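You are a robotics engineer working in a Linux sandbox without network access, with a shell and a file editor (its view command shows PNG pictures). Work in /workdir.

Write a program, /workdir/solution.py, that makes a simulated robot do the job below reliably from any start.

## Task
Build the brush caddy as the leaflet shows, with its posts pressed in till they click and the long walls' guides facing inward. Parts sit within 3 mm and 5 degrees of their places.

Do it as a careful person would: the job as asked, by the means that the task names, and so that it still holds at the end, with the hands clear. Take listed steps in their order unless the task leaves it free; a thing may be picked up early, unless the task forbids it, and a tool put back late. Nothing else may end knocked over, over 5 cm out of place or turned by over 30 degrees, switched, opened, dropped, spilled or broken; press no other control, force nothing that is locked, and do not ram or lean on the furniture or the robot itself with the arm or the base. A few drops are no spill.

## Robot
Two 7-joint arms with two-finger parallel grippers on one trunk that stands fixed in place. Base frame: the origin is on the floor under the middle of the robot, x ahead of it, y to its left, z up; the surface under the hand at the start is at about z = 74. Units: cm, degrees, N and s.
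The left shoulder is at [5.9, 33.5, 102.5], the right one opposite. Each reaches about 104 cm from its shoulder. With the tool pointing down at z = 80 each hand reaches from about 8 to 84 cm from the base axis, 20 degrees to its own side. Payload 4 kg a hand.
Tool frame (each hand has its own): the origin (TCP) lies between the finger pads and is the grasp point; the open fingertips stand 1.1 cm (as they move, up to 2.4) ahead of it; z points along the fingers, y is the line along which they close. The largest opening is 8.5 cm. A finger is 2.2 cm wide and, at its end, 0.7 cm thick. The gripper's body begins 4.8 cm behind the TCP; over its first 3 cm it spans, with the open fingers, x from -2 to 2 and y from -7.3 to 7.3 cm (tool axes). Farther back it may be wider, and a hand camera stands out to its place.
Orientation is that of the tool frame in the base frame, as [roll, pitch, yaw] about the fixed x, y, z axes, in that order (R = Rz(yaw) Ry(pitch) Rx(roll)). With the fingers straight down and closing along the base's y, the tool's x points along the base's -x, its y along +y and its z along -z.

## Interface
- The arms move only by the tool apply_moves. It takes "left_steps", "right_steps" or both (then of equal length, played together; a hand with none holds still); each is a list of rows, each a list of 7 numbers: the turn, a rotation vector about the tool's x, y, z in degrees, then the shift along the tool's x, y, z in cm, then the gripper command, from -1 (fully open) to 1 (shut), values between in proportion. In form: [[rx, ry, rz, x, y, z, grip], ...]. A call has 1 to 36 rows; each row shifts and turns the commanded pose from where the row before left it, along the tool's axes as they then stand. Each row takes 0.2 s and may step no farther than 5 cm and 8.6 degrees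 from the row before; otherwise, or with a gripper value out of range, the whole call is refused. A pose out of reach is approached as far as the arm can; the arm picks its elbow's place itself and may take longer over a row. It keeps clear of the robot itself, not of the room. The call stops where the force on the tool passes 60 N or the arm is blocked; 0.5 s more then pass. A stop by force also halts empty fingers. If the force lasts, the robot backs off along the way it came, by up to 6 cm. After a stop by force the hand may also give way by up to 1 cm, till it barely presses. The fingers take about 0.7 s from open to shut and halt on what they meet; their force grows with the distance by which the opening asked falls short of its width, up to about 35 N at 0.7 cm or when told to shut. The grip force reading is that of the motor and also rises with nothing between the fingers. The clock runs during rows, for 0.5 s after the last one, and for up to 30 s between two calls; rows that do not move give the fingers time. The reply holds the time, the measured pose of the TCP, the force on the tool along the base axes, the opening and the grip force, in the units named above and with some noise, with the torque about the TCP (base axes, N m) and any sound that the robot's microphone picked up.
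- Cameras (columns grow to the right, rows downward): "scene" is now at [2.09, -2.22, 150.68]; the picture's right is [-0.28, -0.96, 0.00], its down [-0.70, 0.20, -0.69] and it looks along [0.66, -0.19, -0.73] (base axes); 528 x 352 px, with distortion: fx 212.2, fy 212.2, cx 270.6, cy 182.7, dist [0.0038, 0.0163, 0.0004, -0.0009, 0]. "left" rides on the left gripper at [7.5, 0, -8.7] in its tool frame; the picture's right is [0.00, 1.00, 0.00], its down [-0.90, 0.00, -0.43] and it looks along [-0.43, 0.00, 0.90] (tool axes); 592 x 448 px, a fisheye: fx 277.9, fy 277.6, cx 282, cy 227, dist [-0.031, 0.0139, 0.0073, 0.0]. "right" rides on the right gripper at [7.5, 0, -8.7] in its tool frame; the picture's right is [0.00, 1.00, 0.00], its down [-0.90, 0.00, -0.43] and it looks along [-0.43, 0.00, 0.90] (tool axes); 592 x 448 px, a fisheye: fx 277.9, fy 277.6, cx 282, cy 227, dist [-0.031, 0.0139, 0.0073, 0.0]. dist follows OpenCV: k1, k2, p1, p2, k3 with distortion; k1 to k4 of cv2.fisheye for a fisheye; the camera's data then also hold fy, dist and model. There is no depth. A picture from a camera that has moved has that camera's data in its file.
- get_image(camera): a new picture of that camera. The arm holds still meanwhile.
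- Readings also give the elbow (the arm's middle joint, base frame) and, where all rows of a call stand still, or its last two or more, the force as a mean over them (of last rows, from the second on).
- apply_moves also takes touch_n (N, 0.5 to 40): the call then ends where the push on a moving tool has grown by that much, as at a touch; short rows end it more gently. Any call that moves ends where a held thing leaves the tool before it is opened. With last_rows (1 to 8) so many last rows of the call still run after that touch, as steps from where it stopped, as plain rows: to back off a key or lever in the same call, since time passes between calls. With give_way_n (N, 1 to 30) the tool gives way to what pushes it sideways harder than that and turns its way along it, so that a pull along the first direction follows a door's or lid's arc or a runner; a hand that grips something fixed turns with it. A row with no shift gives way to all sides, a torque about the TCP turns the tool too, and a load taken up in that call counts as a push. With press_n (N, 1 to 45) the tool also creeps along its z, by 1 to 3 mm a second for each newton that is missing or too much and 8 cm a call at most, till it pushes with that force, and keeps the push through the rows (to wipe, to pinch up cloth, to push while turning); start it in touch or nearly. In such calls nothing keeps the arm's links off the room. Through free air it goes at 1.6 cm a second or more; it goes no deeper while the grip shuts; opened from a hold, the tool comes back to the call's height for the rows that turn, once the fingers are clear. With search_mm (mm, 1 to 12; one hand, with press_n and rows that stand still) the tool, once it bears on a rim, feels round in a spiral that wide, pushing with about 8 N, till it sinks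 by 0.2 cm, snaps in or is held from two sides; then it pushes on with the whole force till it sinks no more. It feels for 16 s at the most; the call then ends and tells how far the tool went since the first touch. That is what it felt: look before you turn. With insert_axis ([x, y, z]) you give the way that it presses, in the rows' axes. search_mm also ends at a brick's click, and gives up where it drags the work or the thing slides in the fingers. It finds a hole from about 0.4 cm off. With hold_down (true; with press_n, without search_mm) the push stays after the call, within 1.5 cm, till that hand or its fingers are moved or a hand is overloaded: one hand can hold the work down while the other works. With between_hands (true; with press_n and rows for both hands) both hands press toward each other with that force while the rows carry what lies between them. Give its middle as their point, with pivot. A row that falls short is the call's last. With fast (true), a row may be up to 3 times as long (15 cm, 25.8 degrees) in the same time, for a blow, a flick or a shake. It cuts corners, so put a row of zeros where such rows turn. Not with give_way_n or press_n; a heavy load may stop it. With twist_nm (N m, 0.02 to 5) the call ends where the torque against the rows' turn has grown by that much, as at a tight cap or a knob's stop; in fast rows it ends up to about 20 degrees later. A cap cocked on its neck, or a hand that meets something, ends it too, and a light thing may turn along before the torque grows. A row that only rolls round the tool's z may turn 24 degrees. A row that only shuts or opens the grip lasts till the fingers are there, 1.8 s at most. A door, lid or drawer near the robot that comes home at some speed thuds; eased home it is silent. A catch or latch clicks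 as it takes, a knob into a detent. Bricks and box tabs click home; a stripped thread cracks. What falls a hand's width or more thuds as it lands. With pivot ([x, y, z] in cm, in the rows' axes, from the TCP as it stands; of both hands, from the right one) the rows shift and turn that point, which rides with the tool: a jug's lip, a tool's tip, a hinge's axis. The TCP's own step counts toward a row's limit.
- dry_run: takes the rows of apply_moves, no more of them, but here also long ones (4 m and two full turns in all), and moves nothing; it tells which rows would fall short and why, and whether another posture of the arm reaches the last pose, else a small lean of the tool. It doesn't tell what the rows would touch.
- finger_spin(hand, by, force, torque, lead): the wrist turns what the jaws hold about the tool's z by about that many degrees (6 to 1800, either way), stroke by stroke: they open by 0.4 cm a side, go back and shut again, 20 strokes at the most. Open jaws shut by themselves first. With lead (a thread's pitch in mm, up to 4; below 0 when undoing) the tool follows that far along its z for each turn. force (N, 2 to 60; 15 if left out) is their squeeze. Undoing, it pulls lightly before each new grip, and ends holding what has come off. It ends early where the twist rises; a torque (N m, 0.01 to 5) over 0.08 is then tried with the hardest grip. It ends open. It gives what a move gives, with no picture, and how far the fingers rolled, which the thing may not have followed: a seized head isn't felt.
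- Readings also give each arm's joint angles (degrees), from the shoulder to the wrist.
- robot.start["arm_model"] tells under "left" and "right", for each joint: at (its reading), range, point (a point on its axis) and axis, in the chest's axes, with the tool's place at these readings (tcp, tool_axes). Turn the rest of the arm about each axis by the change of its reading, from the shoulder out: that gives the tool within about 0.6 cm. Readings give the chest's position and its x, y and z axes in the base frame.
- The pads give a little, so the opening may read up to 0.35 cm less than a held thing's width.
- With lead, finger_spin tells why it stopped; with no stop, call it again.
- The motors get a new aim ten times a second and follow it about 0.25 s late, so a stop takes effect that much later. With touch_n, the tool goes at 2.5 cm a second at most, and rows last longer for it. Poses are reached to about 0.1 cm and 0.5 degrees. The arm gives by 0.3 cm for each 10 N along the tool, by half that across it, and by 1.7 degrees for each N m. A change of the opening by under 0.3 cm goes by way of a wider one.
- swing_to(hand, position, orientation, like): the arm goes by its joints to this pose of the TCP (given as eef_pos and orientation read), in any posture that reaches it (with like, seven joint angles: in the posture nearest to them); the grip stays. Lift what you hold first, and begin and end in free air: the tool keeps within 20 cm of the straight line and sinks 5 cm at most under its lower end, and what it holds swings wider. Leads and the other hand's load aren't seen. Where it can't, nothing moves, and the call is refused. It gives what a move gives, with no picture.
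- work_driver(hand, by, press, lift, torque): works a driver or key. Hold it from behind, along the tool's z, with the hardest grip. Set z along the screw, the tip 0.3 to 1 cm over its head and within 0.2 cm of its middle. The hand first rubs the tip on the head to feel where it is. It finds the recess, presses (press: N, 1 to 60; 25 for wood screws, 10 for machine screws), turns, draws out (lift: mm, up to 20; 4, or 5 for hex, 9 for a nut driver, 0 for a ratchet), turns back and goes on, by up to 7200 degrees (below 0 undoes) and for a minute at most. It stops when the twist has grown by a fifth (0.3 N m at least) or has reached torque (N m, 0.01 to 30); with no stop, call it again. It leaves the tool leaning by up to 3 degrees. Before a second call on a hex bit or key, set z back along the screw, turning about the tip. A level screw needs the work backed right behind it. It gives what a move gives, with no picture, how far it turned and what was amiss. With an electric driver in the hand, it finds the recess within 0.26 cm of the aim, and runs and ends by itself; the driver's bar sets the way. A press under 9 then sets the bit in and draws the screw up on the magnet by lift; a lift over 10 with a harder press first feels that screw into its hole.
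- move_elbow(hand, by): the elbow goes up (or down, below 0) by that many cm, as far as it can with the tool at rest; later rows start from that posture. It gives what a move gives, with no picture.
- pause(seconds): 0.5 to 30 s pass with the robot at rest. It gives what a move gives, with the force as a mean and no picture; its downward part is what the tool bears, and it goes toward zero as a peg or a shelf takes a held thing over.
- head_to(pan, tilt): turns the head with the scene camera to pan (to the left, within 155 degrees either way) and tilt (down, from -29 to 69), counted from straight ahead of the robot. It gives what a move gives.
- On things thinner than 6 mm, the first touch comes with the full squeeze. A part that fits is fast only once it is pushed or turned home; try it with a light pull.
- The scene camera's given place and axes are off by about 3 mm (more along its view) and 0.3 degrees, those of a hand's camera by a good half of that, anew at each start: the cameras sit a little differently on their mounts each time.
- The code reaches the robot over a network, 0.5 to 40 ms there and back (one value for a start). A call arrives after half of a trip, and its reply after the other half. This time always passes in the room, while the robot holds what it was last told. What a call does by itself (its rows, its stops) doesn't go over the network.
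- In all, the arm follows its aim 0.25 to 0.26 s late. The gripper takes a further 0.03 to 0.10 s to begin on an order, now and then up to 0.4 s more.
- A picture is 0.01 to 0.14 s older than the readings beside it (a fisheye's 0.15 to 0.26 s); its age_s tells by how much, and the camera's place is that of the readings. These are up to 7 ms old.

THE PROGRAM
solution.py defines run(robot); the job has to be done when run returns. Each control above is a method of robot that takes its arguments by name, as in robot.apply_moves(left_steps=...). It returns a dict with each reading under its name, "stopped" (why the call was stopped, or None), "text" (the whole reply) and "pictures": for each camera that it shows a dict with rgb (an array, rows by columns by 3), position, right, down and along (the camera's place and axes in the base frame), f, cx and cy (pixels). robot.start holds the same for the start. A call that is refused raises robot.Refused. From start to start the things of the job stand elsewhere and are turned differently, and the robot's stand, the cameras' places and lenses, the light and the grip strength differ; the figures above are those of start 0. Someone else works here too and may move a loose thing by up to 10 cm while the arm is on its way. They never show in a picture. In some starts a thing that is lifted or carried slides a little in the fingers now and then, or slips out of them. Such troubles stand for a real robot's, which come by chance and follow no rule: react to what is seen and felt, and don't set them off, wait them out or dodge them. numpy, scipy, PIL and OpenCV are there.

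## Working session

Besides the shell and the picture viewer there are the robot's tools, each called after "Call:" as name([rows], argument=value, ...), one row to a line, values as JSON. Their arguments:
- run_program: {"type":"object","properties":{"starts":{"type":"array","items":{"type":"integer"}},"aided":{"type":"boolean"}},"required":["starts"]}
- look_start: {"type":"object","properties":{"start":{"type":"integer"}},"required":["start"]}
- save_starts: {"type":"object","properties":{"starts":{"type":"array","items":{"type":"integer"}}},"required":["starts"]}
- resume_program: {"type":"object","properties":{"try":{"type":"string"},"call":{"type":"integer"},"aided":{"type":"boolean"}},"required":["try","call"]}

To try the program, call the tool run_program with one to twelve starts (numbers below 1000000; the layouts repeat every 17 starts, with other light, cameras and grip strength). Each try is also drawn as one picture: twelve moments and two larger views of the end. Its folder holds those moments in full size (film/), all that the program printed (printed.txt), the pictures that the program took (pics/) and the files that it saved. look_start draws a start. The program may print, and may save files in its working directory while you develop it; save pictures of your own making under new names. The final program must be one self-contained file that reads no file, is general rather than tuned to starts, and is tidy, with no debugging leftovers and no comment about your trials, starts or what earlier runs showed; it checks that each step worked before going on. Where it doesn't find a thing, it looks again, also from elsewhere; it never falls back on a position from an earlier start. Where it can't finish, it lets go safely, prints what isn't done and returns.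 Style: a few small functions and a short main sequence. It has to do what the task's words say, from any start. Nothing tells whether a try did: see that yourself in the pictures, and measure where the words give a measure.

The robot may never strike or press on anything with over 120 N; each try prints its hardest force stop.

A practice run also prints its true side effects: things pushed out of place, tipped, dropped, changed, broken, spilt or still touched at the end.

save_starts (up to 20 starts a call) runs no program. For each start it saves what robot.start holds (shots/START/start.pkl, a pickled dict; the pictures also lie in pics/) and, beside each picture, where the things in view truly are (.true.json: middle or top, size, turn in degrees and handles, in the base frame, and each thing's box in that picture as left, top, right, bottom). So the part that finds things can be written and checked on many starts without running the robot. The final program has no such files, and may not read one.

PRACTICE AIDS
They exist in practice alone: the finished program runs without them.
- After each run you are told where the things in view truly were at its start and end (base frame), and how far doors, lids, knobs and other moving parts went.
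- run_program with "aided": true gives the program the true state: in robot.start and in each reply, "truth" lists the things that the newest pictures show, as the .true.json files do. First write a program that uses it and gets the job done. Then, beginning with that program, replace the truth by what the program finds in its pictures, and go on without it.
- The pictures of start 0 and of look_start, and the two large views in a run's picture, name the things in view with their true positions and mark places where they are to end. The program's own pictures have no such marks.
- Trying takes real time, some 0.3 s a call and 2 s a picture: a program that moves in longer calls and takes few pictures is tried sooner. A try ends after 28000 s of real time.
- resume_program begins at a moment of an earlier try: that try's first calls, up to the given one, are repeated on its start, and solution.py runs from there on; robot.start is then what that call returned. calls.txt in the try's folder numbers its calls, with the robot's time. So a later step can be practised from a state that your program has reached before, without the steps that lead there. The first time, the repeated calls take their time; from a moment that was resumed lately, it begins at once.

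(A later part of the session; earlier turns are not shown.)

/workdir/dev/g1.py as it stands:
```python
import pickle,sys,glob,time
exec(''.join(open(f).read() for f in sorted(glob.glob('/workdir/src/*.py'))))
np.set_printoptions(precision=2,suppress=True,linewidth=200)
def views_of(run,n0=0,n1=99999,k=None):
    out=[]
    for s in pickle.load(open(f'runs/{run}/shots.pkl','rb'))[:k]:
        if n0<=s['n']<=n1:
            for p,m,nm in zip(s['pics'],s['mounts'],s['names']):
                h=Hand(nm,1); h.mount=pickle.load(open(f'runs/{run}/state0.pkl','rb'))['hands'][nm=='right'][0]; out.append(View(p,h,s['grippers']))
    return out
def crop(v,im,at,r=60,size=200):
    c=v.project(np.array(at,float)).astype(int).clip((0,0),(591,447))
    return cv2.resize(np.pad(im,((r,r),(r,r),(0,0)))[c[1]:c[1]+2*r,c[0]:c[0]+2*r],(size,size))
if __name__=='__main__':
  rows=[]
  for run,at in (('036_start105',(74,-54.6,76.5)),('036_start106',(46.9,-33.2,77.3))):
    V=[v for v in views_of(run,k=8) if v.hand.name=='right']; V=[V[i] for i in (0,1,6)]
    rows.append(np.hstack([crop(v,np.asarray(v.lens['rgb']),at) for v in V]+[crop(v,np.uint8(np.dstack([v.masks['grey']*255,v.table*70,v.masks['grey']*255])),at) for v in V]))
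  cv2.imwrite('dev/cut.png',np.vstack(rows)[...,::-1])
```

View /workdir/runs/039_start60/film.png

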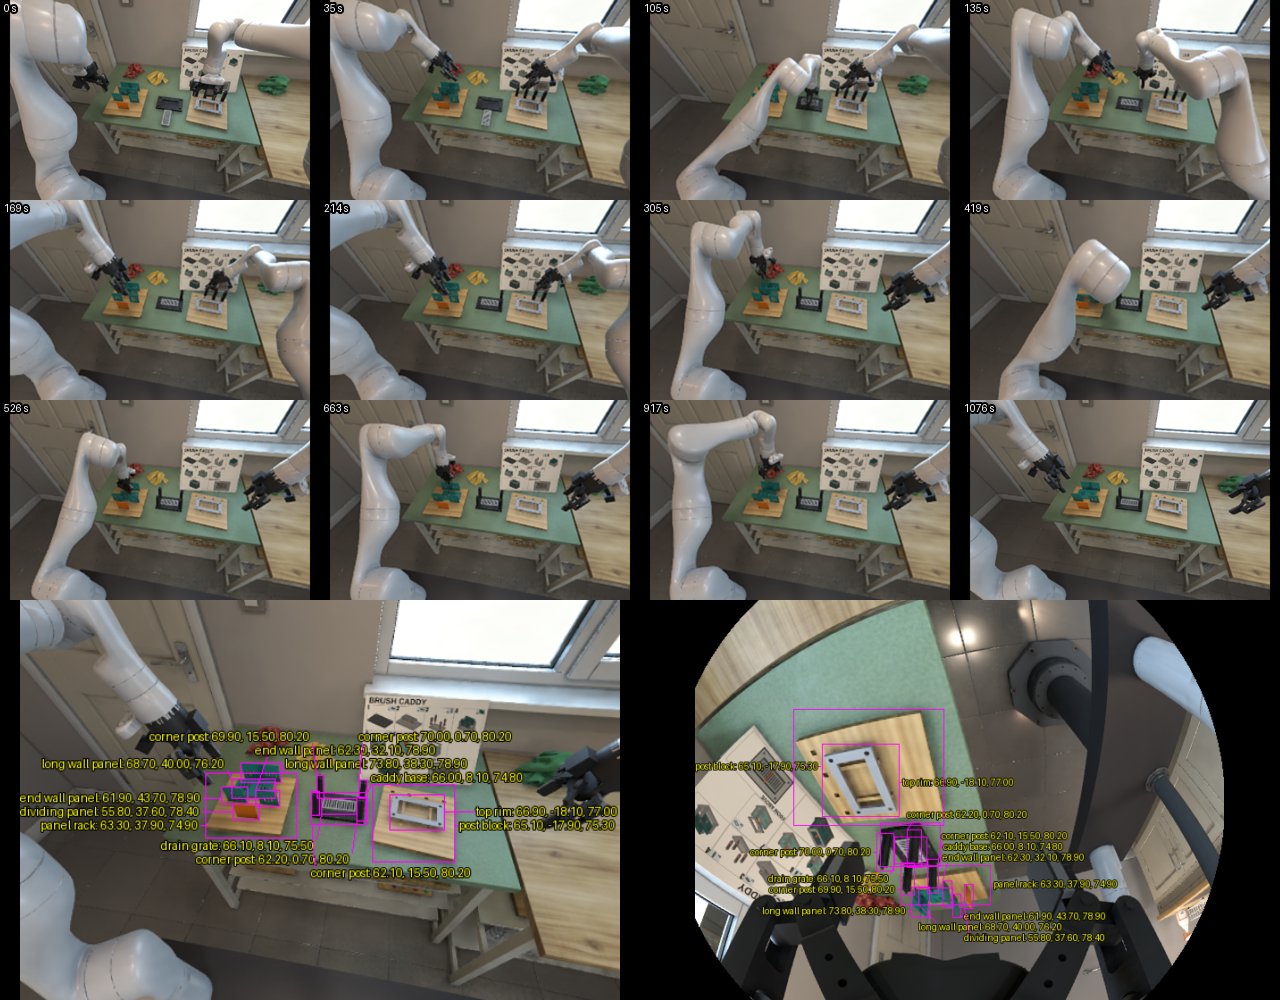

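View /workdir/runs/039_start65/film.png

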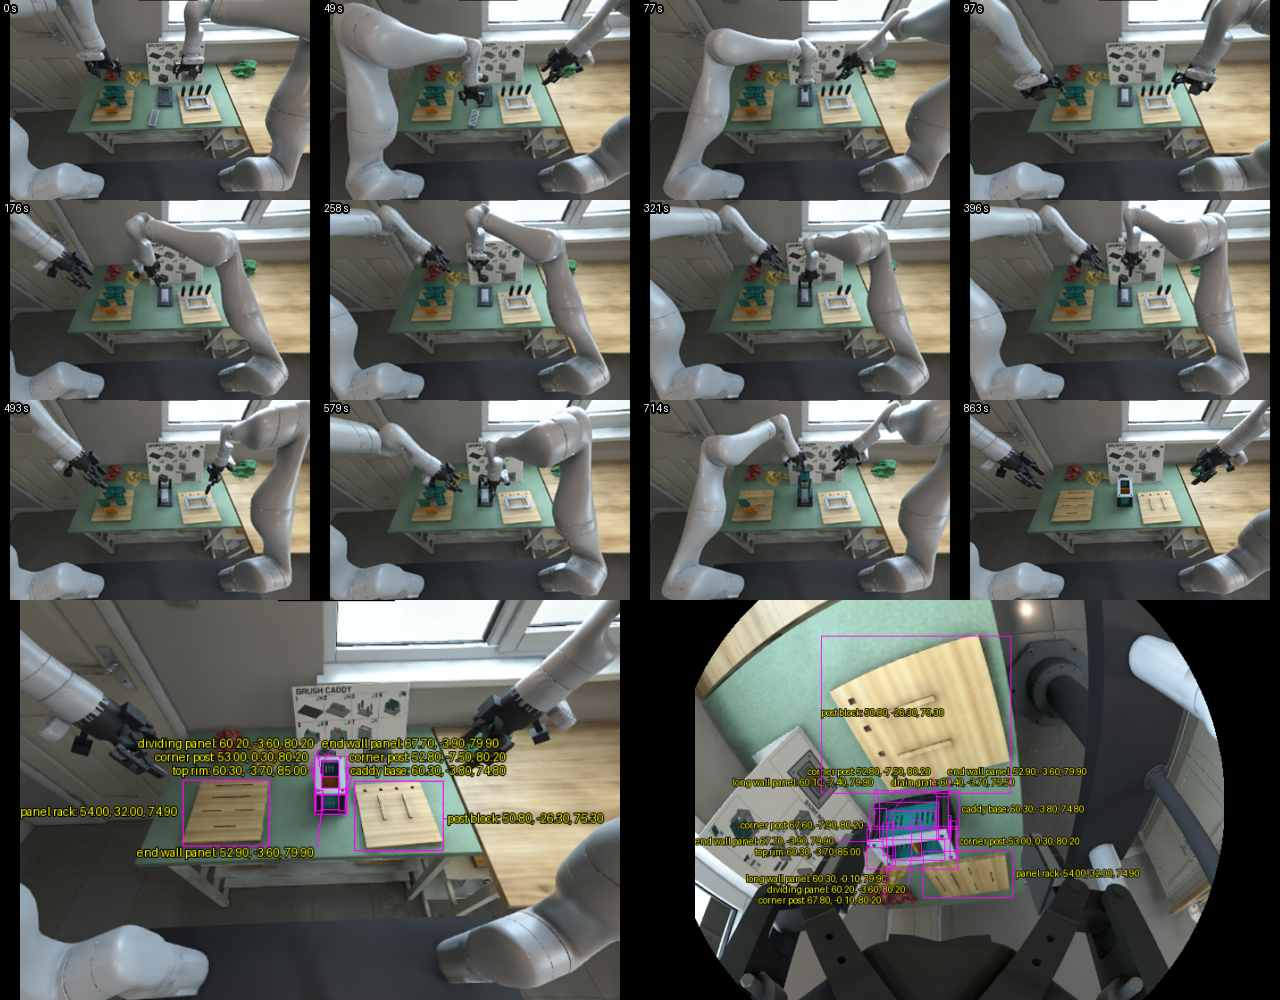

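```bash
cd /workdir; cat src/d_job.py
```

```text
# ---------------------------------------------------------------- choosing grips and viewpoints

CLEAR = 87.3  # a height above all the parts
GAP = 1.7  # how much wider than a part the fingers open
TILTS = (0, 12, -12, 24, -24, 34, -34)
PANELS = (LONG_WALL, END_WALL, DIVIDER)

# Where a part is gripped (spot, width) and how deep, how it may be turned in its slot, and how high it enters.
Handling = namedtuple("Handling", "spots yaws depth turns entry")
HALVES, QUARTERS = (0, 180), (0, 90, 180, 270)
HANDLING = {
    GRATE: Handling([((x, 0, 0), 4.9) for x in (0, -2, 2, -4, 4)], HALVES, 1.2, HALVES, 1.0),
    POST: Handling([((0, 0, 9), 2.0)], QUARTERS, 3.6, QUARTERS, 1.0),
    LONG_WALL: Handling([((0, 0.25, 8.6), 0.9)] + [((x, 0, 8.6), 0.4) for x in (-4, 4)], HALVES, 3.4, (0,), 9.0),
    END_WALL: Handling([((x, 0, 8.6), 0.4) for x in (0, -2.8, 2.8)], HALVES, 3.4, HALVES, 9.0),
    DIVIDER: Handling([((x, 0, 7.7), 0.4) for x in (0, -3, 3)], HALVES, 3.4, HALVES, 7.8),
    RIM: Handling([((2 * sx, 4.1 * sy, 0), 2.0) for sx, sy in product(SIGNS, SIGNS)], HALVES, 1.3, HALVES, 1.0)}

# Where a fallen part can be pinched: the spot, the axis along which the fingers close, the width.
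PINCHES = {
    GRATE: [((4 * s, 0, -0.9), 1, 4.9) for s in SIGNS] + [((4, 1.8 * s, -0.9), 2, 1.8) for s in SIGNS],
    POST: [((0, 0, 2.5), axis, 2.0) for axis in (0, 1)],
    LONG_WALL: [((0, 0.45, 2.6), 0, 1.1)] + [((5.5 * s, 0, 3), 1, 0.4) for s in SIGNS]
    + [((5 * s, -0.15, 4.3), 2, 8.6) for s in SIGNS],
    END_WALL: [((0, 0, 2), 0, 6.6)] + [((2 * s, 0, 2), 1, 0.4) for s in SIGNS],
    DIVIDER: [((0, 0, 1.7), 0, 7.2)] + [((2.3 * s, 0, 1.7), 1, 0.4) for s in SIGNS],
    RIM: [(spot, 2, 0.8) for s in SIGNS for spot in ((0, 4.1 * s, -0.4), (7.5 * s, 0, -0.4))]
    + [((0, 4.1 * s, -0.6), 1, 2.0) for s in SIGNS]}

# The tool's pose relative to the part, and its way back in its own axes.
Grip = namedtuple("Grip", "pose back width effort")


def grips(shape):
    """The ways to hold a part from above, for setting it in."""
    how = HANDLING[shape]
    rolls = (0, 10, -10, 20, -20) if shape is GRATE else (0,)
    for (spot, width), roll, yaw, tilt in product(how.spots, rolls, how.yaws, TILTS):
        centre = raised(frame(spot), abs(tilt) / 60 - how.depth / 2 - max(abs(roll) - 10, 0) / 12)
        pose = tool((0, 0, 0), yaw, tilt) @ frame((0, 0, how.depth / 2 - fingertip(width)))
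        yield Grip(centre @ frame(roll=roll) @ pose, pose[2, :3], width,
                   (tilt / 15) ** 2 + (roll / 8) ** 2 + abs(spot[0]) * (10 if shape in PANELS else 0.5))


def pinches(part):
    """The ways to pinch a fallen part from above, leaving its top free for the other hand."""
    up = part.pose[2, :3]
    for (spot, axis, width), sign, tilt in product(PINCHES[part.shape], SIGNS, TILTS):
        if abs(up[axis]) < 0.75 and up[1] * spot[1] > -0.1:
            y, pose = sign * np.eye(3)[axis], frame(spot)
            x = unit(np.cross(up, y))
            pose[:3, :3] = np.transpose([x, y, np.cross(x, y)])
            pose = pose @ frame(pitch=tilt) @ frame((0, 0, 0.8 - fingertip(width)))
            yield Grip(pose, np.array([0, 0, -1]), width, (tilt / 10) ** 2 + 20 * up[axis] ** 2 + x[2] - up @ spot)


def presses(part):
    """The ways to set the fingertips on a lying part."""
    for yaw, tilt in product(range(0, 360, 20), TILTS[:5]):
        pose = tool(place(part.pose, part.shape.centre), yaw, tilt) @ frame((0, 0, 0.5 - fingertip(0)))
        yield Grip(inv(part.pose) @ pose, pose[2, :3], 0, (tilt / 10) ** 2)


def aloft(shape, pose):
    """The pose straight above this one at which the part clears all others."""
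    return raised(pose, CLEAR - Part(shape, pose).corners[:, 2].min())


def clash(pose, grip, points):
    """Near 0 if the gripper comes to this pose well clear of the points, 10 and more if it meets them."""
    points = place(inv(pose), points[norm(points - pose[:3, 3], axis=1) < 20])
    boxes = hand_boxes(min(grip.width + GAP, WIDE_OPEN))
    depth = max(depth_in(boxes, points - by * grip.back).max(initial=-9) for by in (0, 2, 4))
    return 30 * max(depth + 0.6, 0) ** 2


def taking(hand, part, grip, points):
    """How hard it is for the hand to take the part with this grip."""
    pose, above = part.pose @ grip.pose, aloft(part.shape, part.pose) @ grip.pose
    missed = sum(near(pose, other, 1.5, 6) for other in part.missed)
    return grip.effort + hand.strain(pose) + hand.strain(above) / 2 + clash(pose, grip, points) + 15 * missed


def way_out(part, points):
    """The two shifts by which a part that lies hemmed in slides to where it can be pinched, if any."""
    def roomy(shift, limit):
        return any(clash(frame(shift) @ part.pose @ grip.pose, grip, points) < limit for grip in pinches(part))

    def free(shift):
        """Whether the part is among the other things, so on the table, and at most grazes them."""
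        at, shrunk = place(frame(shift) @ part.pose, centre), 0.85 * (part.shape.boxes - np.r_[centre, centre, 0])
        on_table = points[:, 0].min() < at[0] < points[:, 0].max()
        return on_table and not (depth_in(shrunk, (low - at) @ part.pose[:3, :3]) > 0).any()

    heights, centre = part.corners[:, 2], part.shape.centre
    if not part.fallen or part.shape is RIM or np.ptp(heights) > 4 or roomy((0, 0, 0), 3):
        return []
    low = np.vstack([points - (0, 0, by) for by in np.arange(0.4, 2.5, 0.2)])  # it may glide over edges
    low = low[(low[:, 2] > heights.min()) & (low[:, 2] < heights.max())]
    ways = np.random.default_rng(len(part.missed)).normal(size=(3000, 2, 3)) * (5, 5, 0)
    for first, second in sorted(ways, key=lambda legs: norm(legs, axis=1).sum()):
        shifts = [*np.linspace(first / 4, first, 8), *np.linspace(first, first + second, 8)]
        if all(map(free, shifts)) and roomy(first + second, 0.1):
            return [first, second]
    return []


def free_run(shape, grip):
    """How far a part slides down its grooves by itself, since fingers at its corner cannot follow."""
    return 4.8 * (shape in (END_WALL, DIVIDER) and abs(grip.pose[0, 3]) > 2)


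def setting(hand, shape, grip, goal, points):
    """How hard it is to set a part in with this grip, and the turn in its slot that makes it easiest."""
    def cost(pose):
        above, down = aloft(shape, pose) @ grip.pose, raised(pose, free_run(shape, grip)) @ grip.pose
        return hand.strain(down) + hand.strain(above) + clash(down, grip, points)

    return min((cost(goal @ frame(yaw=turn)), turn) for turn in HANDLING[shape].turns)


def choose_grip(options, part, goal, points):
    """Of the options (cost, hand, grip), the hand and grip that suit the goal best, and the turn there."""
    best, choice = np.inf, None
    for cost, hand, grip in sorted(options, key=lambda option: option[0]):
        if cost < best:
            more, turn = setting(hand, part.shape, grip, goal, points)
            if cost + more < best:
                best, choice = cost + more, (hand, grip, frame(yaw=turn))
    return choice


def meeting(giver, taker, grip):
    """The pose of the giver's load at which the other hand can best take it with this grip."""
    def cost(hand, pose):
        wrist = place(pose, (0, 0, -WRIST_TO_TCP))
        return hand.strain(pose) + (max(118 - wrist[2], 0) / 8) ** 2 + (max(18 - hand.side * wrist[1], 0) / 6) ** 2

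    turns = Rotation.from_quat(np.random.default_rng(0).normal(size=(3000, 4))).as_rotvec(degrees=True)
    poses = [from_step(np.r_[52, 0, 99, turn]) @ frame(-giver.load.shape.centre) for turn in turns]
    return min(poses, key=lambda pose: cost(giver, giver.bringing(pose)) + cost(taker, pose @ grip.pose))


def crowding(pose, other_pose):
    """Near 0 while the two grippers keep well apart, 10 and more when they come close."""
    boxes = hand_boxes(WIDE_OPEN)
    return max(depth_in(boxes, place(inv(pose) @ other_pose, lattice(boxes, 3))).max() + 6, 0) ** 2


def viewpoint(hand, spot, other_poses):
    """A pose from which this hand sees the spot from the side, clear of the other hand."""
    options = [(aimed((*spot[:2], CLEAR), yaw * hand.side, 35, distance), distance / 5 + abs(yaw - 280) / 30)
               for yaw, distance in product((255, 270, 285, 300), (34, 38, 43, 49, 56))]
    return min(options, key=lambda option: option[1] + hand.strain(option[0])
               + sum(crowding(option[0], pose) for pose in other_poses))[0]


def showing(hand, hover):
    """The pose near hover that turns a held panel's face to the other hand."""
    corners, twist = place(inv(hand.pose), hand.load.corners), hand.posture(hover)[3]
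    poses = [hover @ frame(yaw=turn) for turn in (0, 25, -25, 50, -50, 75, -75)]
    poses = [raised(pose, CLEAR - place(pose, corners)[:, 2].min()) for pose in poses]
    return min(poses, key=lambda pose: hand.strain(pose) + 6 * max(0.85 - abs(pose[1, 1]), 0)
               + ((hand.posture(pose)[3] - twist) / 85) ** 2)


def parked(hand, spot):
    """A pose at the hand's own side, well away from the other hand at the spot."""
    y = hand.side * np.clip(hand.side * spot[1] + 35, 25, 65)
    return tool((45, y, 108), 285 * hand.side, 20)


# ---------------------------------------------------------------- finding the parts

BASE_TOP = 75.55
SURVEY = [((45, 22, 105), 15), ((62, 28, 103), 25), ((56, 42, 103), 25), ((38, 30, 106), 25)]

# How far a first guess may be off, along and about three axes.
ON_TABLE = (0.5, 0.5, 0.002, 0.002, 0.002, 2)
LEANING = (0.7, 0.5, 0.6, 4, 5, 4)
FALLEN = (0.8, 0.8, 0.8, 6, 6, 6)
IN_HAND = (0.3, 0.05, 0.4, 1, 2.5, 0.3)
IN_PLACE = (0.15, 0.15, 0.3, 1, 1, 1)


class Bench:
    """What stands on the table: the caddy as far as it is built, and the loose parts in their groups."""

    def __init__(self, base):
        self.base, self.caddy, self.boards = base, [base], []
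        self.groups = [[Part(RIM, frame((0, 0, 77.4)))],
                       [Part(POST, frame((0, 6 * i, 75.6))) for i in range(4)],
                       [Part(LONG_WALL, frame((x, 0, 74.6), 90)) for x in (0, 5.5)]
                       + [Part(END_WALL, frame((-5.95, 5.8 * s, 74.6), 90)) for s in SIGNS],
                       [Part(DIVIDER, frame((0, 0, 74.6)))],
                       [Part(GRATE, frame((0, 0, 76.6)))]]

    def scene(self):
        """All the parts whose place is known."""
        return [part for parts in [self.caddy] + self.groups for part in parts if part.found]

    def note_boards(self):
        """Places the block and the rack by the parts that stand in them."""
        rim, post, wall = (parts[0].pose for parts in self.groups[:3])
        side = np.sign((inv(post) @ rim)[0, 3])
        self.boards = [Part(BLOCK, post @ frame((9.9 * side, 9, 0))), Part(RACK, wall @ frame((0, 4.95, 0)))]

    def obstacles(self, part):
        """Points on the edges of the other parts and, for a part that lies low, of the boards."""
        others = [other for other in self.scene() if other is not part] + (self.boards if part.fallen else [])
        return np.vstack([place(other.pose, other.shape.edges[:, :3]) for other in others])

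    def single_out(self, shape):
        """The nearest loose part of this shape, which from now on is a group of its own."""
        part = min((part for parts in self.groups for part in parts if part.shape is shape),
                   key=lambda part: norm(part.pose[:2, 3]))
        self.groups = [[other for other in parts if other is not part] for parts in self.groups if parts != [part]]
        self.groups.append([part])
        return part

    def add_to_caddy(self, part, slot):
        self.groups.remove([part])
        self.caddy.append(part)
        part.pose = self.base.pose @ slot


def locate(parts, views, scene, least=SURE):
    """Measures parts that stand about where they were; returns whether they do."""
    level = inv(parts[0].pose) @ frame(middle(parts))
    return fit_best(parts, views, [np.eye(4)], ON_TABLE, scene, level, least)


def search(parts, views, scene, least=SURE):
    """Looks all over the table for parts that stand together; returns whether they were found."""
    others, mixed = set(scene) - set(parts), len({part.shape for part in parts}) > 1
    turn = 180 if mixed and parts[0].stands else 90
    changes = candidates(parts, views, np.arange(-turn, turn, 3), others, 3)
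    if parts[0].shape is not GRATE:
        return fit_best(parts, views, changes, ON_TABLE, others, least=least)
    flat = frame((*parts[0].pose[:2, 3], 76.6), heading(parts[0].pose))
    changes = [change @ flat @ frame((x, 0, 0), roll=roll) @ inv(parts[0].pose)
               for change, x, roll in product(changes, (-0.6, 0.6), (-17, 0, 17))]
    return fit_best(parts, views, changes, LEANING, others)


def search_fallen(part, views, scene, least=0.6):
    """Looks all over the table for a part, however it lies; returns whether it was found."""
    last, centre, others = part.pose, frame(part.shape.centre * (0, 0, 1)), set(scene) - {part}
    guesses = poses_in(colour_volume(views, part.shape.colour, others), part.shape)
    trials = [Part(part.shape, pose) for pose in (last, *guesses)]
    for keep in (6, 1):
        for trial in trials:
            fit([trial], views, FALLEN, others, centre)
        trials = sorted(trials, key=lambda trial: -agreement([trial], views, others))[:keep]

    def doubt(pose):
        """Parts fall on their foot and topple, which tells ends apart that look alike."""
        tumble = norm(pose[:3, 3] - (*last[:2, 3], TABLE)) + norm(to_step(inv(last) @ pose)[3:]) / 20
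        return tumble - 1000 * guides_shown(pose, views, others) * (part.shape is LONG_WALL)

    flips = [trials[0].pose @ centre @ frame((0, 0, 0), *turn) @ inv(centre) for turn in [(0, 0, 0), *180 * np.eye(3)]]
    changes = [pose @ inv(last) for pose in sorted(flips, key=doubt)[:4 if part.shape in (GRATE, POST) else 1]]
    return fit_best([part], views, changes, np.divide(FALLEN, 2), others, centre, least)


def survey(rig, stops):
    views = []
    for (x, y, z), yaw in stops:
        rig.travel({hand: tool((x, y * hand.side, z), yaw * hand.side, 5) for hand in rig.hands})
        views += rig.look()
    return views


def look_round(rig, spot):
    """Pictures of the spot from all the sides that the nearer hand reaches."""
    spot = np.clip(spot, (35, -55, 78), (72, 55, 78))
    hand, views = rig.hands[int(spot[1] < 0)], []
    for pose in sorted((aimed(spot, yaw, 8, 30) for yaw in range(0, 360, 60)), key=lambda pose: hand.posture(pose)[3]):
        if hand.strain(pose) < 8:
            rig.travel({hand: pose, rig.other(hand): parked(rig.other(hand), spot)})
            views += rig.look(hand)
    return views


def find_base(rig):
    """Finds the base and, on it, sets both cameras right. Returns it with the pictures taken."""
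    for stops in (SURVEY[:2], SURVEY, SURVEY):
        base, views = Part(BASE, frame((0, 0, BASE_TOP))), survey(rig, stops)
        if not search([base], views, (), 0.3):
            continue
        x, y = base.pose[:2, 3]
        rig.travel({hand: tool((x - 2, y + 17 * hand.side, 94), 170 * hand.side) for hand in rig.hands})
        views += rig.look()
        rig.travel({hand: aimed((x, y, 88), 285 * hand.side, 35, 35) for hand in rig.hands})
        views += rig.look()
        fit([base], views, ON_TABLE, calibrate=rig.hands)
        if min(agreement([base], pair) for pair in (views[:2], views[-4:-2], views[-2:])) > 0.45:
            return base, views
        for hand in rig.hands:
            hand.mount = np.eye(4)
    raise Trouble("the base was not found")


def take_stock(rig, bench, views):
    """Finds the caddy and each group of loose parts in the views, where they were or elsewhere."""
    held = [[hand.load] for hand in rig.hands]
    missing = [parts for parts in [bench.caddy] + bench.groups if parts not in held]
    for find in (locate, search):
        for parts in missing:
            found = find(parts, views, bench.scene())
            for part in parts:
                part.found = found
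        missing = [parts for parts in missing if not parts[0].found]


def look_again(rig, bench, part):
    """Looks over the whole table, and closely at the part unless it is held. Returns the pictures."""
    views = survey(rig, SURVEY)
    take_stock(rig, bench, views)
    if not rig.holder():
        views += look_round(rig, part.pose[:3, 3])
        if not part.found and search_fallen(part, views, bench.scene(), 0.4):
            views += look_round(rig, part.pose[:3, 3])
        part.found = search_fallen(part, views, bench.scene()) or part.found
    for missing in (bench.base, part):
        if not missing.found:
            raise Trouble(f"the {missing.shape.name} was not found")
    return views


def measure_load(hand, views, scene):
    """Finds how the part sits in the fingers, where it may have slid, rolled or swung."""
    part, slides = hand.load, [frame((0, 0, -by)) for by in (0, -0.7, 1, 2, 3)]
    if part.shape is GRATE:
        slides += [hand.pose @ frame(roll=roll) @ inv(hand.pose) for roll in (-20, -10, 10, 20)]
    if hand.slot is None:
        pinch = hand.pose @ frame((0, 0, fingertip(hand.width) - 0.8))
        slides += [pinch @ frame(pitch=pitch) @ inv(pinch) for pitch in range(-105, 106, 14)]
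    return any(fit_best([part], views, slides, np.multiply(IN_HAND, wider), scene, inv(part.pose) @ hand.pose, least)
               for wider, least in ((1, SURE), (4, SURE), (1, 0.4)))


# ---------------------------------------------------------------- the job

STEPS = ([(GRATE, frame((0, 0, 0.8)))]
         + [(POST, frame(corner)) for corner in CORNERS]
         + [(LONG_WALL, frame((0, -3.9 * s, 0), 90 - 90 * s)) for s in SIGNS]
         + [(END_WALL, frame((7.4 * s, 0, 0), 90)) for s in SIGNS]
         + [(DIVIDER, frame((0, 0, 0.8), 90)), (RIM, frame((0, 0, 9.8)))])
OFFSETS = [(0, 0), (0, 0)] + [0.15 * AROUND[3 * i % 8] for i in range(8)]


def grasp(rig, hand, part, grip):
    """Closes the fingers on the part, which then rides with this hand alone."""
    goal, hand.grip = part.pose @ grip.pose, grip
    up = goal[:3, :3] @ grip.back
    rig.feel(hand, raised(goal, 5.5, up), 0.5)
    rig.creep(hand, goal, up)
    if near(hand.pose, goal, 2.1, 8):
        if grip.width > WIDE_OPEN:  # the soft pads ease over a plate that is a hair wider than the opening
            rig.feel(hand, goal, SLOW, 15)
        rig.fingers(hand, 0)
    if hand.opening or not hand.holds():
        part.missed.append(goal)
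        let_go(rig, hand)
        raise Trouble(f"the {part.shape.name} was not gripped")
    part.pose = hand.pose @ frame(place(inv(hand.pose), goal[:3, 3]) * (1, 0, 1)) @ inv(grip.pose)
    hand.load, rig.other(hand).load = part, None


def let_go(rig, hand):
    """Opens the fingers and draws them back, clear of all parts."""
    hand.load = None
    rig.fingers(hand, min(hand.grip.width + GAP, WIDE_OPEN))
    rig.move({hand: hand.pose @ frame(4.6 * hand.grip.back)}, step=1.5)
    hand.opening = WIDE_OPEN
    rig.move({hand: hand.pose @ frame(8 * hand.grip.back)}, step=3)


def go_over(rig, hand, part, grip):
    rig.travel({hand: aloft(part.shape, part.pose) @ grip.pose,
                rig.other(hand): parked(rig.other(hand), part.pose[:3, 3])})


def slide(rig, part, legs, points):
    """Slides a lying part by these shifts, under the lightly pressing fingertips."""
    stages = [Part(part.shape, frame(shift) @ part.pose) for shift in np.cumsum([np.zeros(3), *legs], 0)]
    hand, grip = min(product(rig.hands, presses(part)),
                     key=lambda option: sum(taking(option[0], stage, option[1], points) for stage in stages))
    hand.opening, hand.grip, goal = 0.3, grip, part.pose @ grip.pose
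    go_over(rig, hand, part, grip)
    rig.creep(hand, goal)
    if near(hand.pose, goal, 2.2, 6):
        for leg in legs:
            rig.move({hand: frame(leg) @ hand.pose}, step=0.5, press_n=5)
    rig.sink(hand, -1, 0.5)
    let_go(rig, hand)


def pick_up(rig, bench, part, slot):
    """Lifts the part: ready for its slot if it is upright enough, else in a pinch."""
    points, goal, fallen = bench.obstacles(part), bench.base.pose @ slot, part.fallen
    options = [(taking(hand, part, grip, points) + max(-hand.side * (part.pose - goal)[1, 3], 0) / 5, hand, grip)
               for hand, grip in product(rig.hands, pinches(part) if fallen else grips(part.shape))]
    if fallen:
        (_, hand, grip), turn = min(options, key=lambda option: option[0]), None
    else:
        hand, grip, turn = choose_grip(options, part, goal, points)
    hand.opening, hand.slot = min(grip.width + GAP, WIDE_OPEN), None if fallen else slot @ turn
    go_over(rig, hand, part, grip)
    seen = locate([part], rig.look(hand), bench.scene(), SURE if part.pose[2, 2] > 0.99 else 0.45)
    if not (seen or fallen or len(part.missed) > 1):  # in those cases it has just been measured from all sides
        part.missed.append(part.pose @ grip.pose)
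        raise Trouble(f"the {part.shape.name} is not where it was")
    part.rest = part.pose
    grasp(rig, hand, part, grip)
    rig.move({hand: raised(hand.pose, 2.5)}, step=1)
    rig.move({hand: hand.bringing(raised(aloft(part.shape, part.pose), 6 * fallen))}, step=3)


def put_back(rig, hand, pose):
    """Sets the load, if there still is one, down where it was taken from."""
    if hand.load:
        with suppress(Trouble):
            rig.travel({hand: hand.bringing(aloft(hand.load.shape, pose)),
                        rig.other(hand): parked(rig.other(hand), pose[:3, 3])})
            rig.creep(hand, hand.bringing(pose))
        let_go(rig, hand)


def meet(rig, bench, giver, slot):
    """Brings the other hand before the giver's load; returns the grip with which it is to take it."""
    part, taker = giver.load, rig.other(giver)
    gripper = place(giver.pose, lattice(hand_boxes(giver.width + GAP), 5))
    options = [(grip.effort + clash(part.pose @ grip.pose, grip, gripper), taker, grip) for grip in grips(part.shape)]
    _, grip, turn = choose_grip(options, part, bench.base.pose @ slot, bench.obstacles(part))
    pose = meeting(giver, taker, grip)
    taker.opening, taker.slot = grip.width + GAP, slot @ turn
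    rig.travel({giver: giver.bringing(pose), taker: pose @ grip.pose @ frame(14 * grip.back)})
    return grip


def hand_over(rig, bench, giver, slot):
    """Passes a pinched part to the other hand, which takes it ready for its slot."""
    part = giver.load
    for _ in range(3):
        grip, expected = meet(rig, bench, giver, slot), part.pose
        measure_load(giver, rig.look(), bench.scene())
        if near(part.pose, expected, 3, 12):
            break
    try:
        grasp(rig, rig.other(giver), part, grip)
        let_go(rig, giver)
    finally:
        put_back(rig, giver, part.rest)


def take_aim(rig, bench, hand):
    """Holds the part over its slot while both cameras measure it and the caddy."""
    part, other, goal = hand.load, rig.other(hand), bench.base.pose @ hand.slot
    hover = hand.bringing(aloft(part.shape, goal))
    shown = showing(hand, hover) if part.shape in PANELS else hover
    rig.travel({hand: shown, other: viewpoint(other, goal[:3, 3], [shown, hover, hand.bringing(goal)])})
    views = rig.look()
    measure_load(hand, views, bench.scene())
    if not locate(bench.caddy, views, bench.scene()):
        raise Trouble("the base is not where it was")
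    rig.move({hand: hand.bringing(aloft(part.shape, bench.base.pose @ hand.slot))})


def lower(rig, hand, goal):
    """Lowers the load into its place, a post till it clicks; returns whether it went in."""
    part, entry = hand.load, HANDLING[hand.load.shape].entry
    rig.sounds = ""
    free = rig.creep(hand, hand.bringing(raised(goal, entry + 0.3)))
    free = free and rig.sink(hand, 1.1 if part.shape is POST else 1.4, SLOW)
    bottom = goal[2, 3] + free_run(part.shape, hand.grip)
    if free and part.shape in PANELS:
        rig.sink(hand, part.pose[2, 3] - bottom + 0.4, 0.4)
    inside = part.pose[2, 3] - bottom < 0.7
    if part.shape is not POST:
        return inside or place(hand.pose, lattice(hand_boxes(hand.width), 2))[:, 2].min() < BASE_TOP + 0.2
    for force in (10, 25):
        if inside and (force < 20 or "snap" not in rig.sounds):
            rig.sink(hand, 1.3, SLOW, force)
    return "snap" in rig.sounds


def put_in(rig, bench, hand):
    """Sets the load into its slot, aiming afresh after each touch on the way."""
    for offset in OFFSETS:
        take_aim(rig, bench, hand)
        height = hand.pose[2, 3]
        if lower(rig, hand, bench.base.pose @ hand.slot @ frame((*offset, 0))):
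            return let_go(rig, hand)
        rig.move({hand: raised(hand.pose, height - hand.pose[2, 3])}, step=2)
    raise Trouble(f"the {hand.load.shape.name} does not go in")


def seated(rig, bench, part, slot, views):
    """Whether the part is home: a post by its click, any other part as the pictures show it."""
    if rig.holder() or part.shape is POST:
        return not rig.holder() and rig.sounds.rfind("snap") > rig.sounds.rfind("pop")
    locate(bench.caddy, views, bench.scene())
    seen, others = Part(part.shape, bench.base.pose @ slot), set(bench.scene()) - {part}
    shown = fit_best([seen], views, [np.eye(4), frame((0, 0, 0.8))], IN_PLACE, others)
    return (shown and near(seen.pose, bench.base.pose @ slot, 0.35, 4) and not is_reversed(seen, views, others)
            and norm((seen.corners - part.corners).mean(0)[:2]) < 2.5)


def attempt(rig, bench, part, slot, again):
    """One try at a part, from wherever it now is; returns whether it is home."""
    if again and seated(rig, bench, part, slot, look_again(rig, bench, part)):
        return True
    if not rig.holder():
        legs = part.missed and way_out(part, bench.obstacles(part))
        if legs:
            slide(rig, part, legs, bench.obstacles(part))
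            look_again(rig, bench, part)
        pick_up(rig, bench, part, slot)
    if rig.holder().slot is None:
        hand_over(rig, bench, rig.holder(), slot)
    put_in(rig, bench, rig.holder())
    return seated(rig, bench, part, slot, [] if part.shape is POST else rig.look())


def install(rig, bench, shape, slot):
    """Sets a part of this shape into the slot, looking again after whatever goes wrong."""
    part = bench.single_out(shape)
    origin, rig.sounds = part.pose, ""
    for count in range(8):
        try:
            if attempt(rig, bench, part, slot, count > 0 or not part.found):
                return bench.add_to_caddy(part, slot)
        except (Trouble, rig.robot.Refused) as trouble:
            print(f"Looking again, since {trouble}.")
    for hand in rig.hands:
        put_back(rig, hand, origin)
    raise Trouble(f"the {shape.name} could not be set in")


def get_ready(rig):
    """Brings both arms into a working posture and finds all the parts."""
    (x, y, z), yaw = SURVEY[0]
    for hand in rig.hands:
        rig.swing(hand, tool((x, y * hand.side, z), yaw * hand.side, 5))
    base, views = find_base(rig)
    bench = Bench(base)
    take_stock(rig, bench, views)
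    bench.note_boards()
    for part in bench.scene():
        if is_reversed(part, views, bench.scene()):
            part.pose = part.pose @ frame(yaw=180)
    return bench


def run(robot):
    rig, to_do = Rig(robot), list(STEPS)
    try:
        bench = get_ready(rig)
        while to_do:
            install(rig, bench, *to_do[0])
            del to_do[0]
        print("The caddy is built.")
    except Trouble as trouble:
        print(f"Stopped, since {trouble}. Not set in:", ", ".join(shape.name for shape, _ in to_do))
    rig.travel({hand: parked(hand, (0, 0)) for hand in rig.hands})
```

```bash
cd /workdir; cat dev/check.py; echo ----; cat dev/w4.py; echo ----; cat dev/seg.sh; echo; wc -l runs/039_start60/calls.txt; sed -n '1,3p' runs/039_start60/calls.txt | cut -c1-400; ls runs/039_start60/pics | wc -l; ls runs/039_start60/pics | tail -30
```

```text
# rows: x y z turn for base, grate, long, end, long, end, divider, rim, 4 posts
import sys,numpy as np
want=[(0,0,75.5),(0,3.65,79.9),(7.4,0,79.9),(0,3.65,79.9),(7.4,0,79.9),(0,0,80.2),(0,0,85.0)]+[(7.4,3.9,80.2)]*4
for l in sys.stdin:
    n,*v=l.split(); v=np.array(v,float).reshape(-1,4); a=np.radians(v[0,3]); R=np.array([[np.cos(a),np.sin(a)],[-np.sin(a),np.cos(a)]])
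    xy=(v[1:,:2]-v[0,:2])@R.T; e=np.linalg.norm(np.c_[abs(xy),v[1:,2]]-want,axis=1); t=abs((v[1:,3]-v[0,3]+45)%90-45)
    inward=[abs((v[i+1,3]-v[0,3]-(0 if xy[i,1]>0 else 180)+180)%360-180)<5 for i in (1,3)]
    print(n,'worst mm',round(10*e.max(),1),'worst deg',t.max(),'guides inward',all(inward))
----
__name__='x'; exec(open('dev/g1.py').read()); exec(open('dev/w1.py').read().split('for run in')[0]); import resource
hands=(Hand('left',1),Hand('right',-1))
for run,k,v in (('036_start100',8,[58.74,13.37,75.71,-96.36,9.18,67.25]),('036_start109',7,[54.26,-7.49,75.68,52.85,-1.03,-87.24]),('035_start1',8,[53.04,-3.06,74.2,-89.91,-1.49,82.86]),('031_start12',9,[52.2,15.56,74.21,90.31,-0.28,-102.77])):
    b=load('runs/'+run,k); p=b.single_out(STEPS[k][0]); p.pose=frame(v[:3],*v[3:][::-1]); p.missed=[np.eye(4)]; pts=b.obstacles(p)
    print(run,p.fallen,round(min(clash(p.pose@g.pose,g,pts) for g in pinches(p)),1),np.array(way_out(p,pts)).ravel(),flush=True)
for run,k in ():
    L=open(f'runs/{run}/log.txt').read().split(f'STEP {k} ')[1].split('DROP')[1]; n0=int(re.search(r'#(\d+)',L)[1]); pre=L.split('  near ')
    n1=int(re.findall(r'#(\d+)',pre[0])[-1]); b=load('runs/'+run,k); p=b.single_out(STEPS[k][0]); V=views_of(run,n0,n1); t=time.time()
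    r=search_fallen(p,V,b.scene(),0.4); print(run,len(V),r,p.pose[:3,3],agreement([p],V,b.scene()).round(2),'was',re.sub(' +',' ',pre[1][:60]),round(time.time()-t),resource.getrusage(0).ru_maxrss//1000,'MB',flush=True)
----
#!/bin/bash
awk "/^STEP $(($2+1)) /{exit} /^STEP $2 /{f=1} f" /workdir/runs/$1/log.txt | sed -E "s/stopped in row ([0-9]+) \((left|right) hand\): the force on the tool changed by as ?m?u?c?h?/TOUCH \1/; s/\['heard[^]]*\]//; s/ +/ /g; s/\{'touch_n': 6\}//" | grep -vE '^ fit (post|drain|long|end|div|top)|^ best (top rim|long wall|divider|base) 1 True|t[0-9.]+ apply \[[0-9]+, [0-9]+\][^{]*w[0-9.]+ *$' | awk '/^ look/{if(!p)print; p=1; next}{p=0; print}' | cut -c1-${3:-150}

498 runs/039_start60/calls.txt
1 14.9 s swing_to
2 16.6 s swing_to
3 17.8 s apply_moves
290
498_right.json
498_right.png
502_left.json
502_left.png
505_left.json
505_left.png
508_left.json
508_left.png
517_left.json
517_left.png
518_right.json
518_right.png
521_left.json
521_left.png
522_right.json
522_right.png
525_left.json
525_left.png
526_right.json
526_right.png
529_left.json
529_left.png
530_right.json
530_right.png
534_left.json
534_left.png
537_left.json
537_left.png
540_left.json
540_left.png
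```

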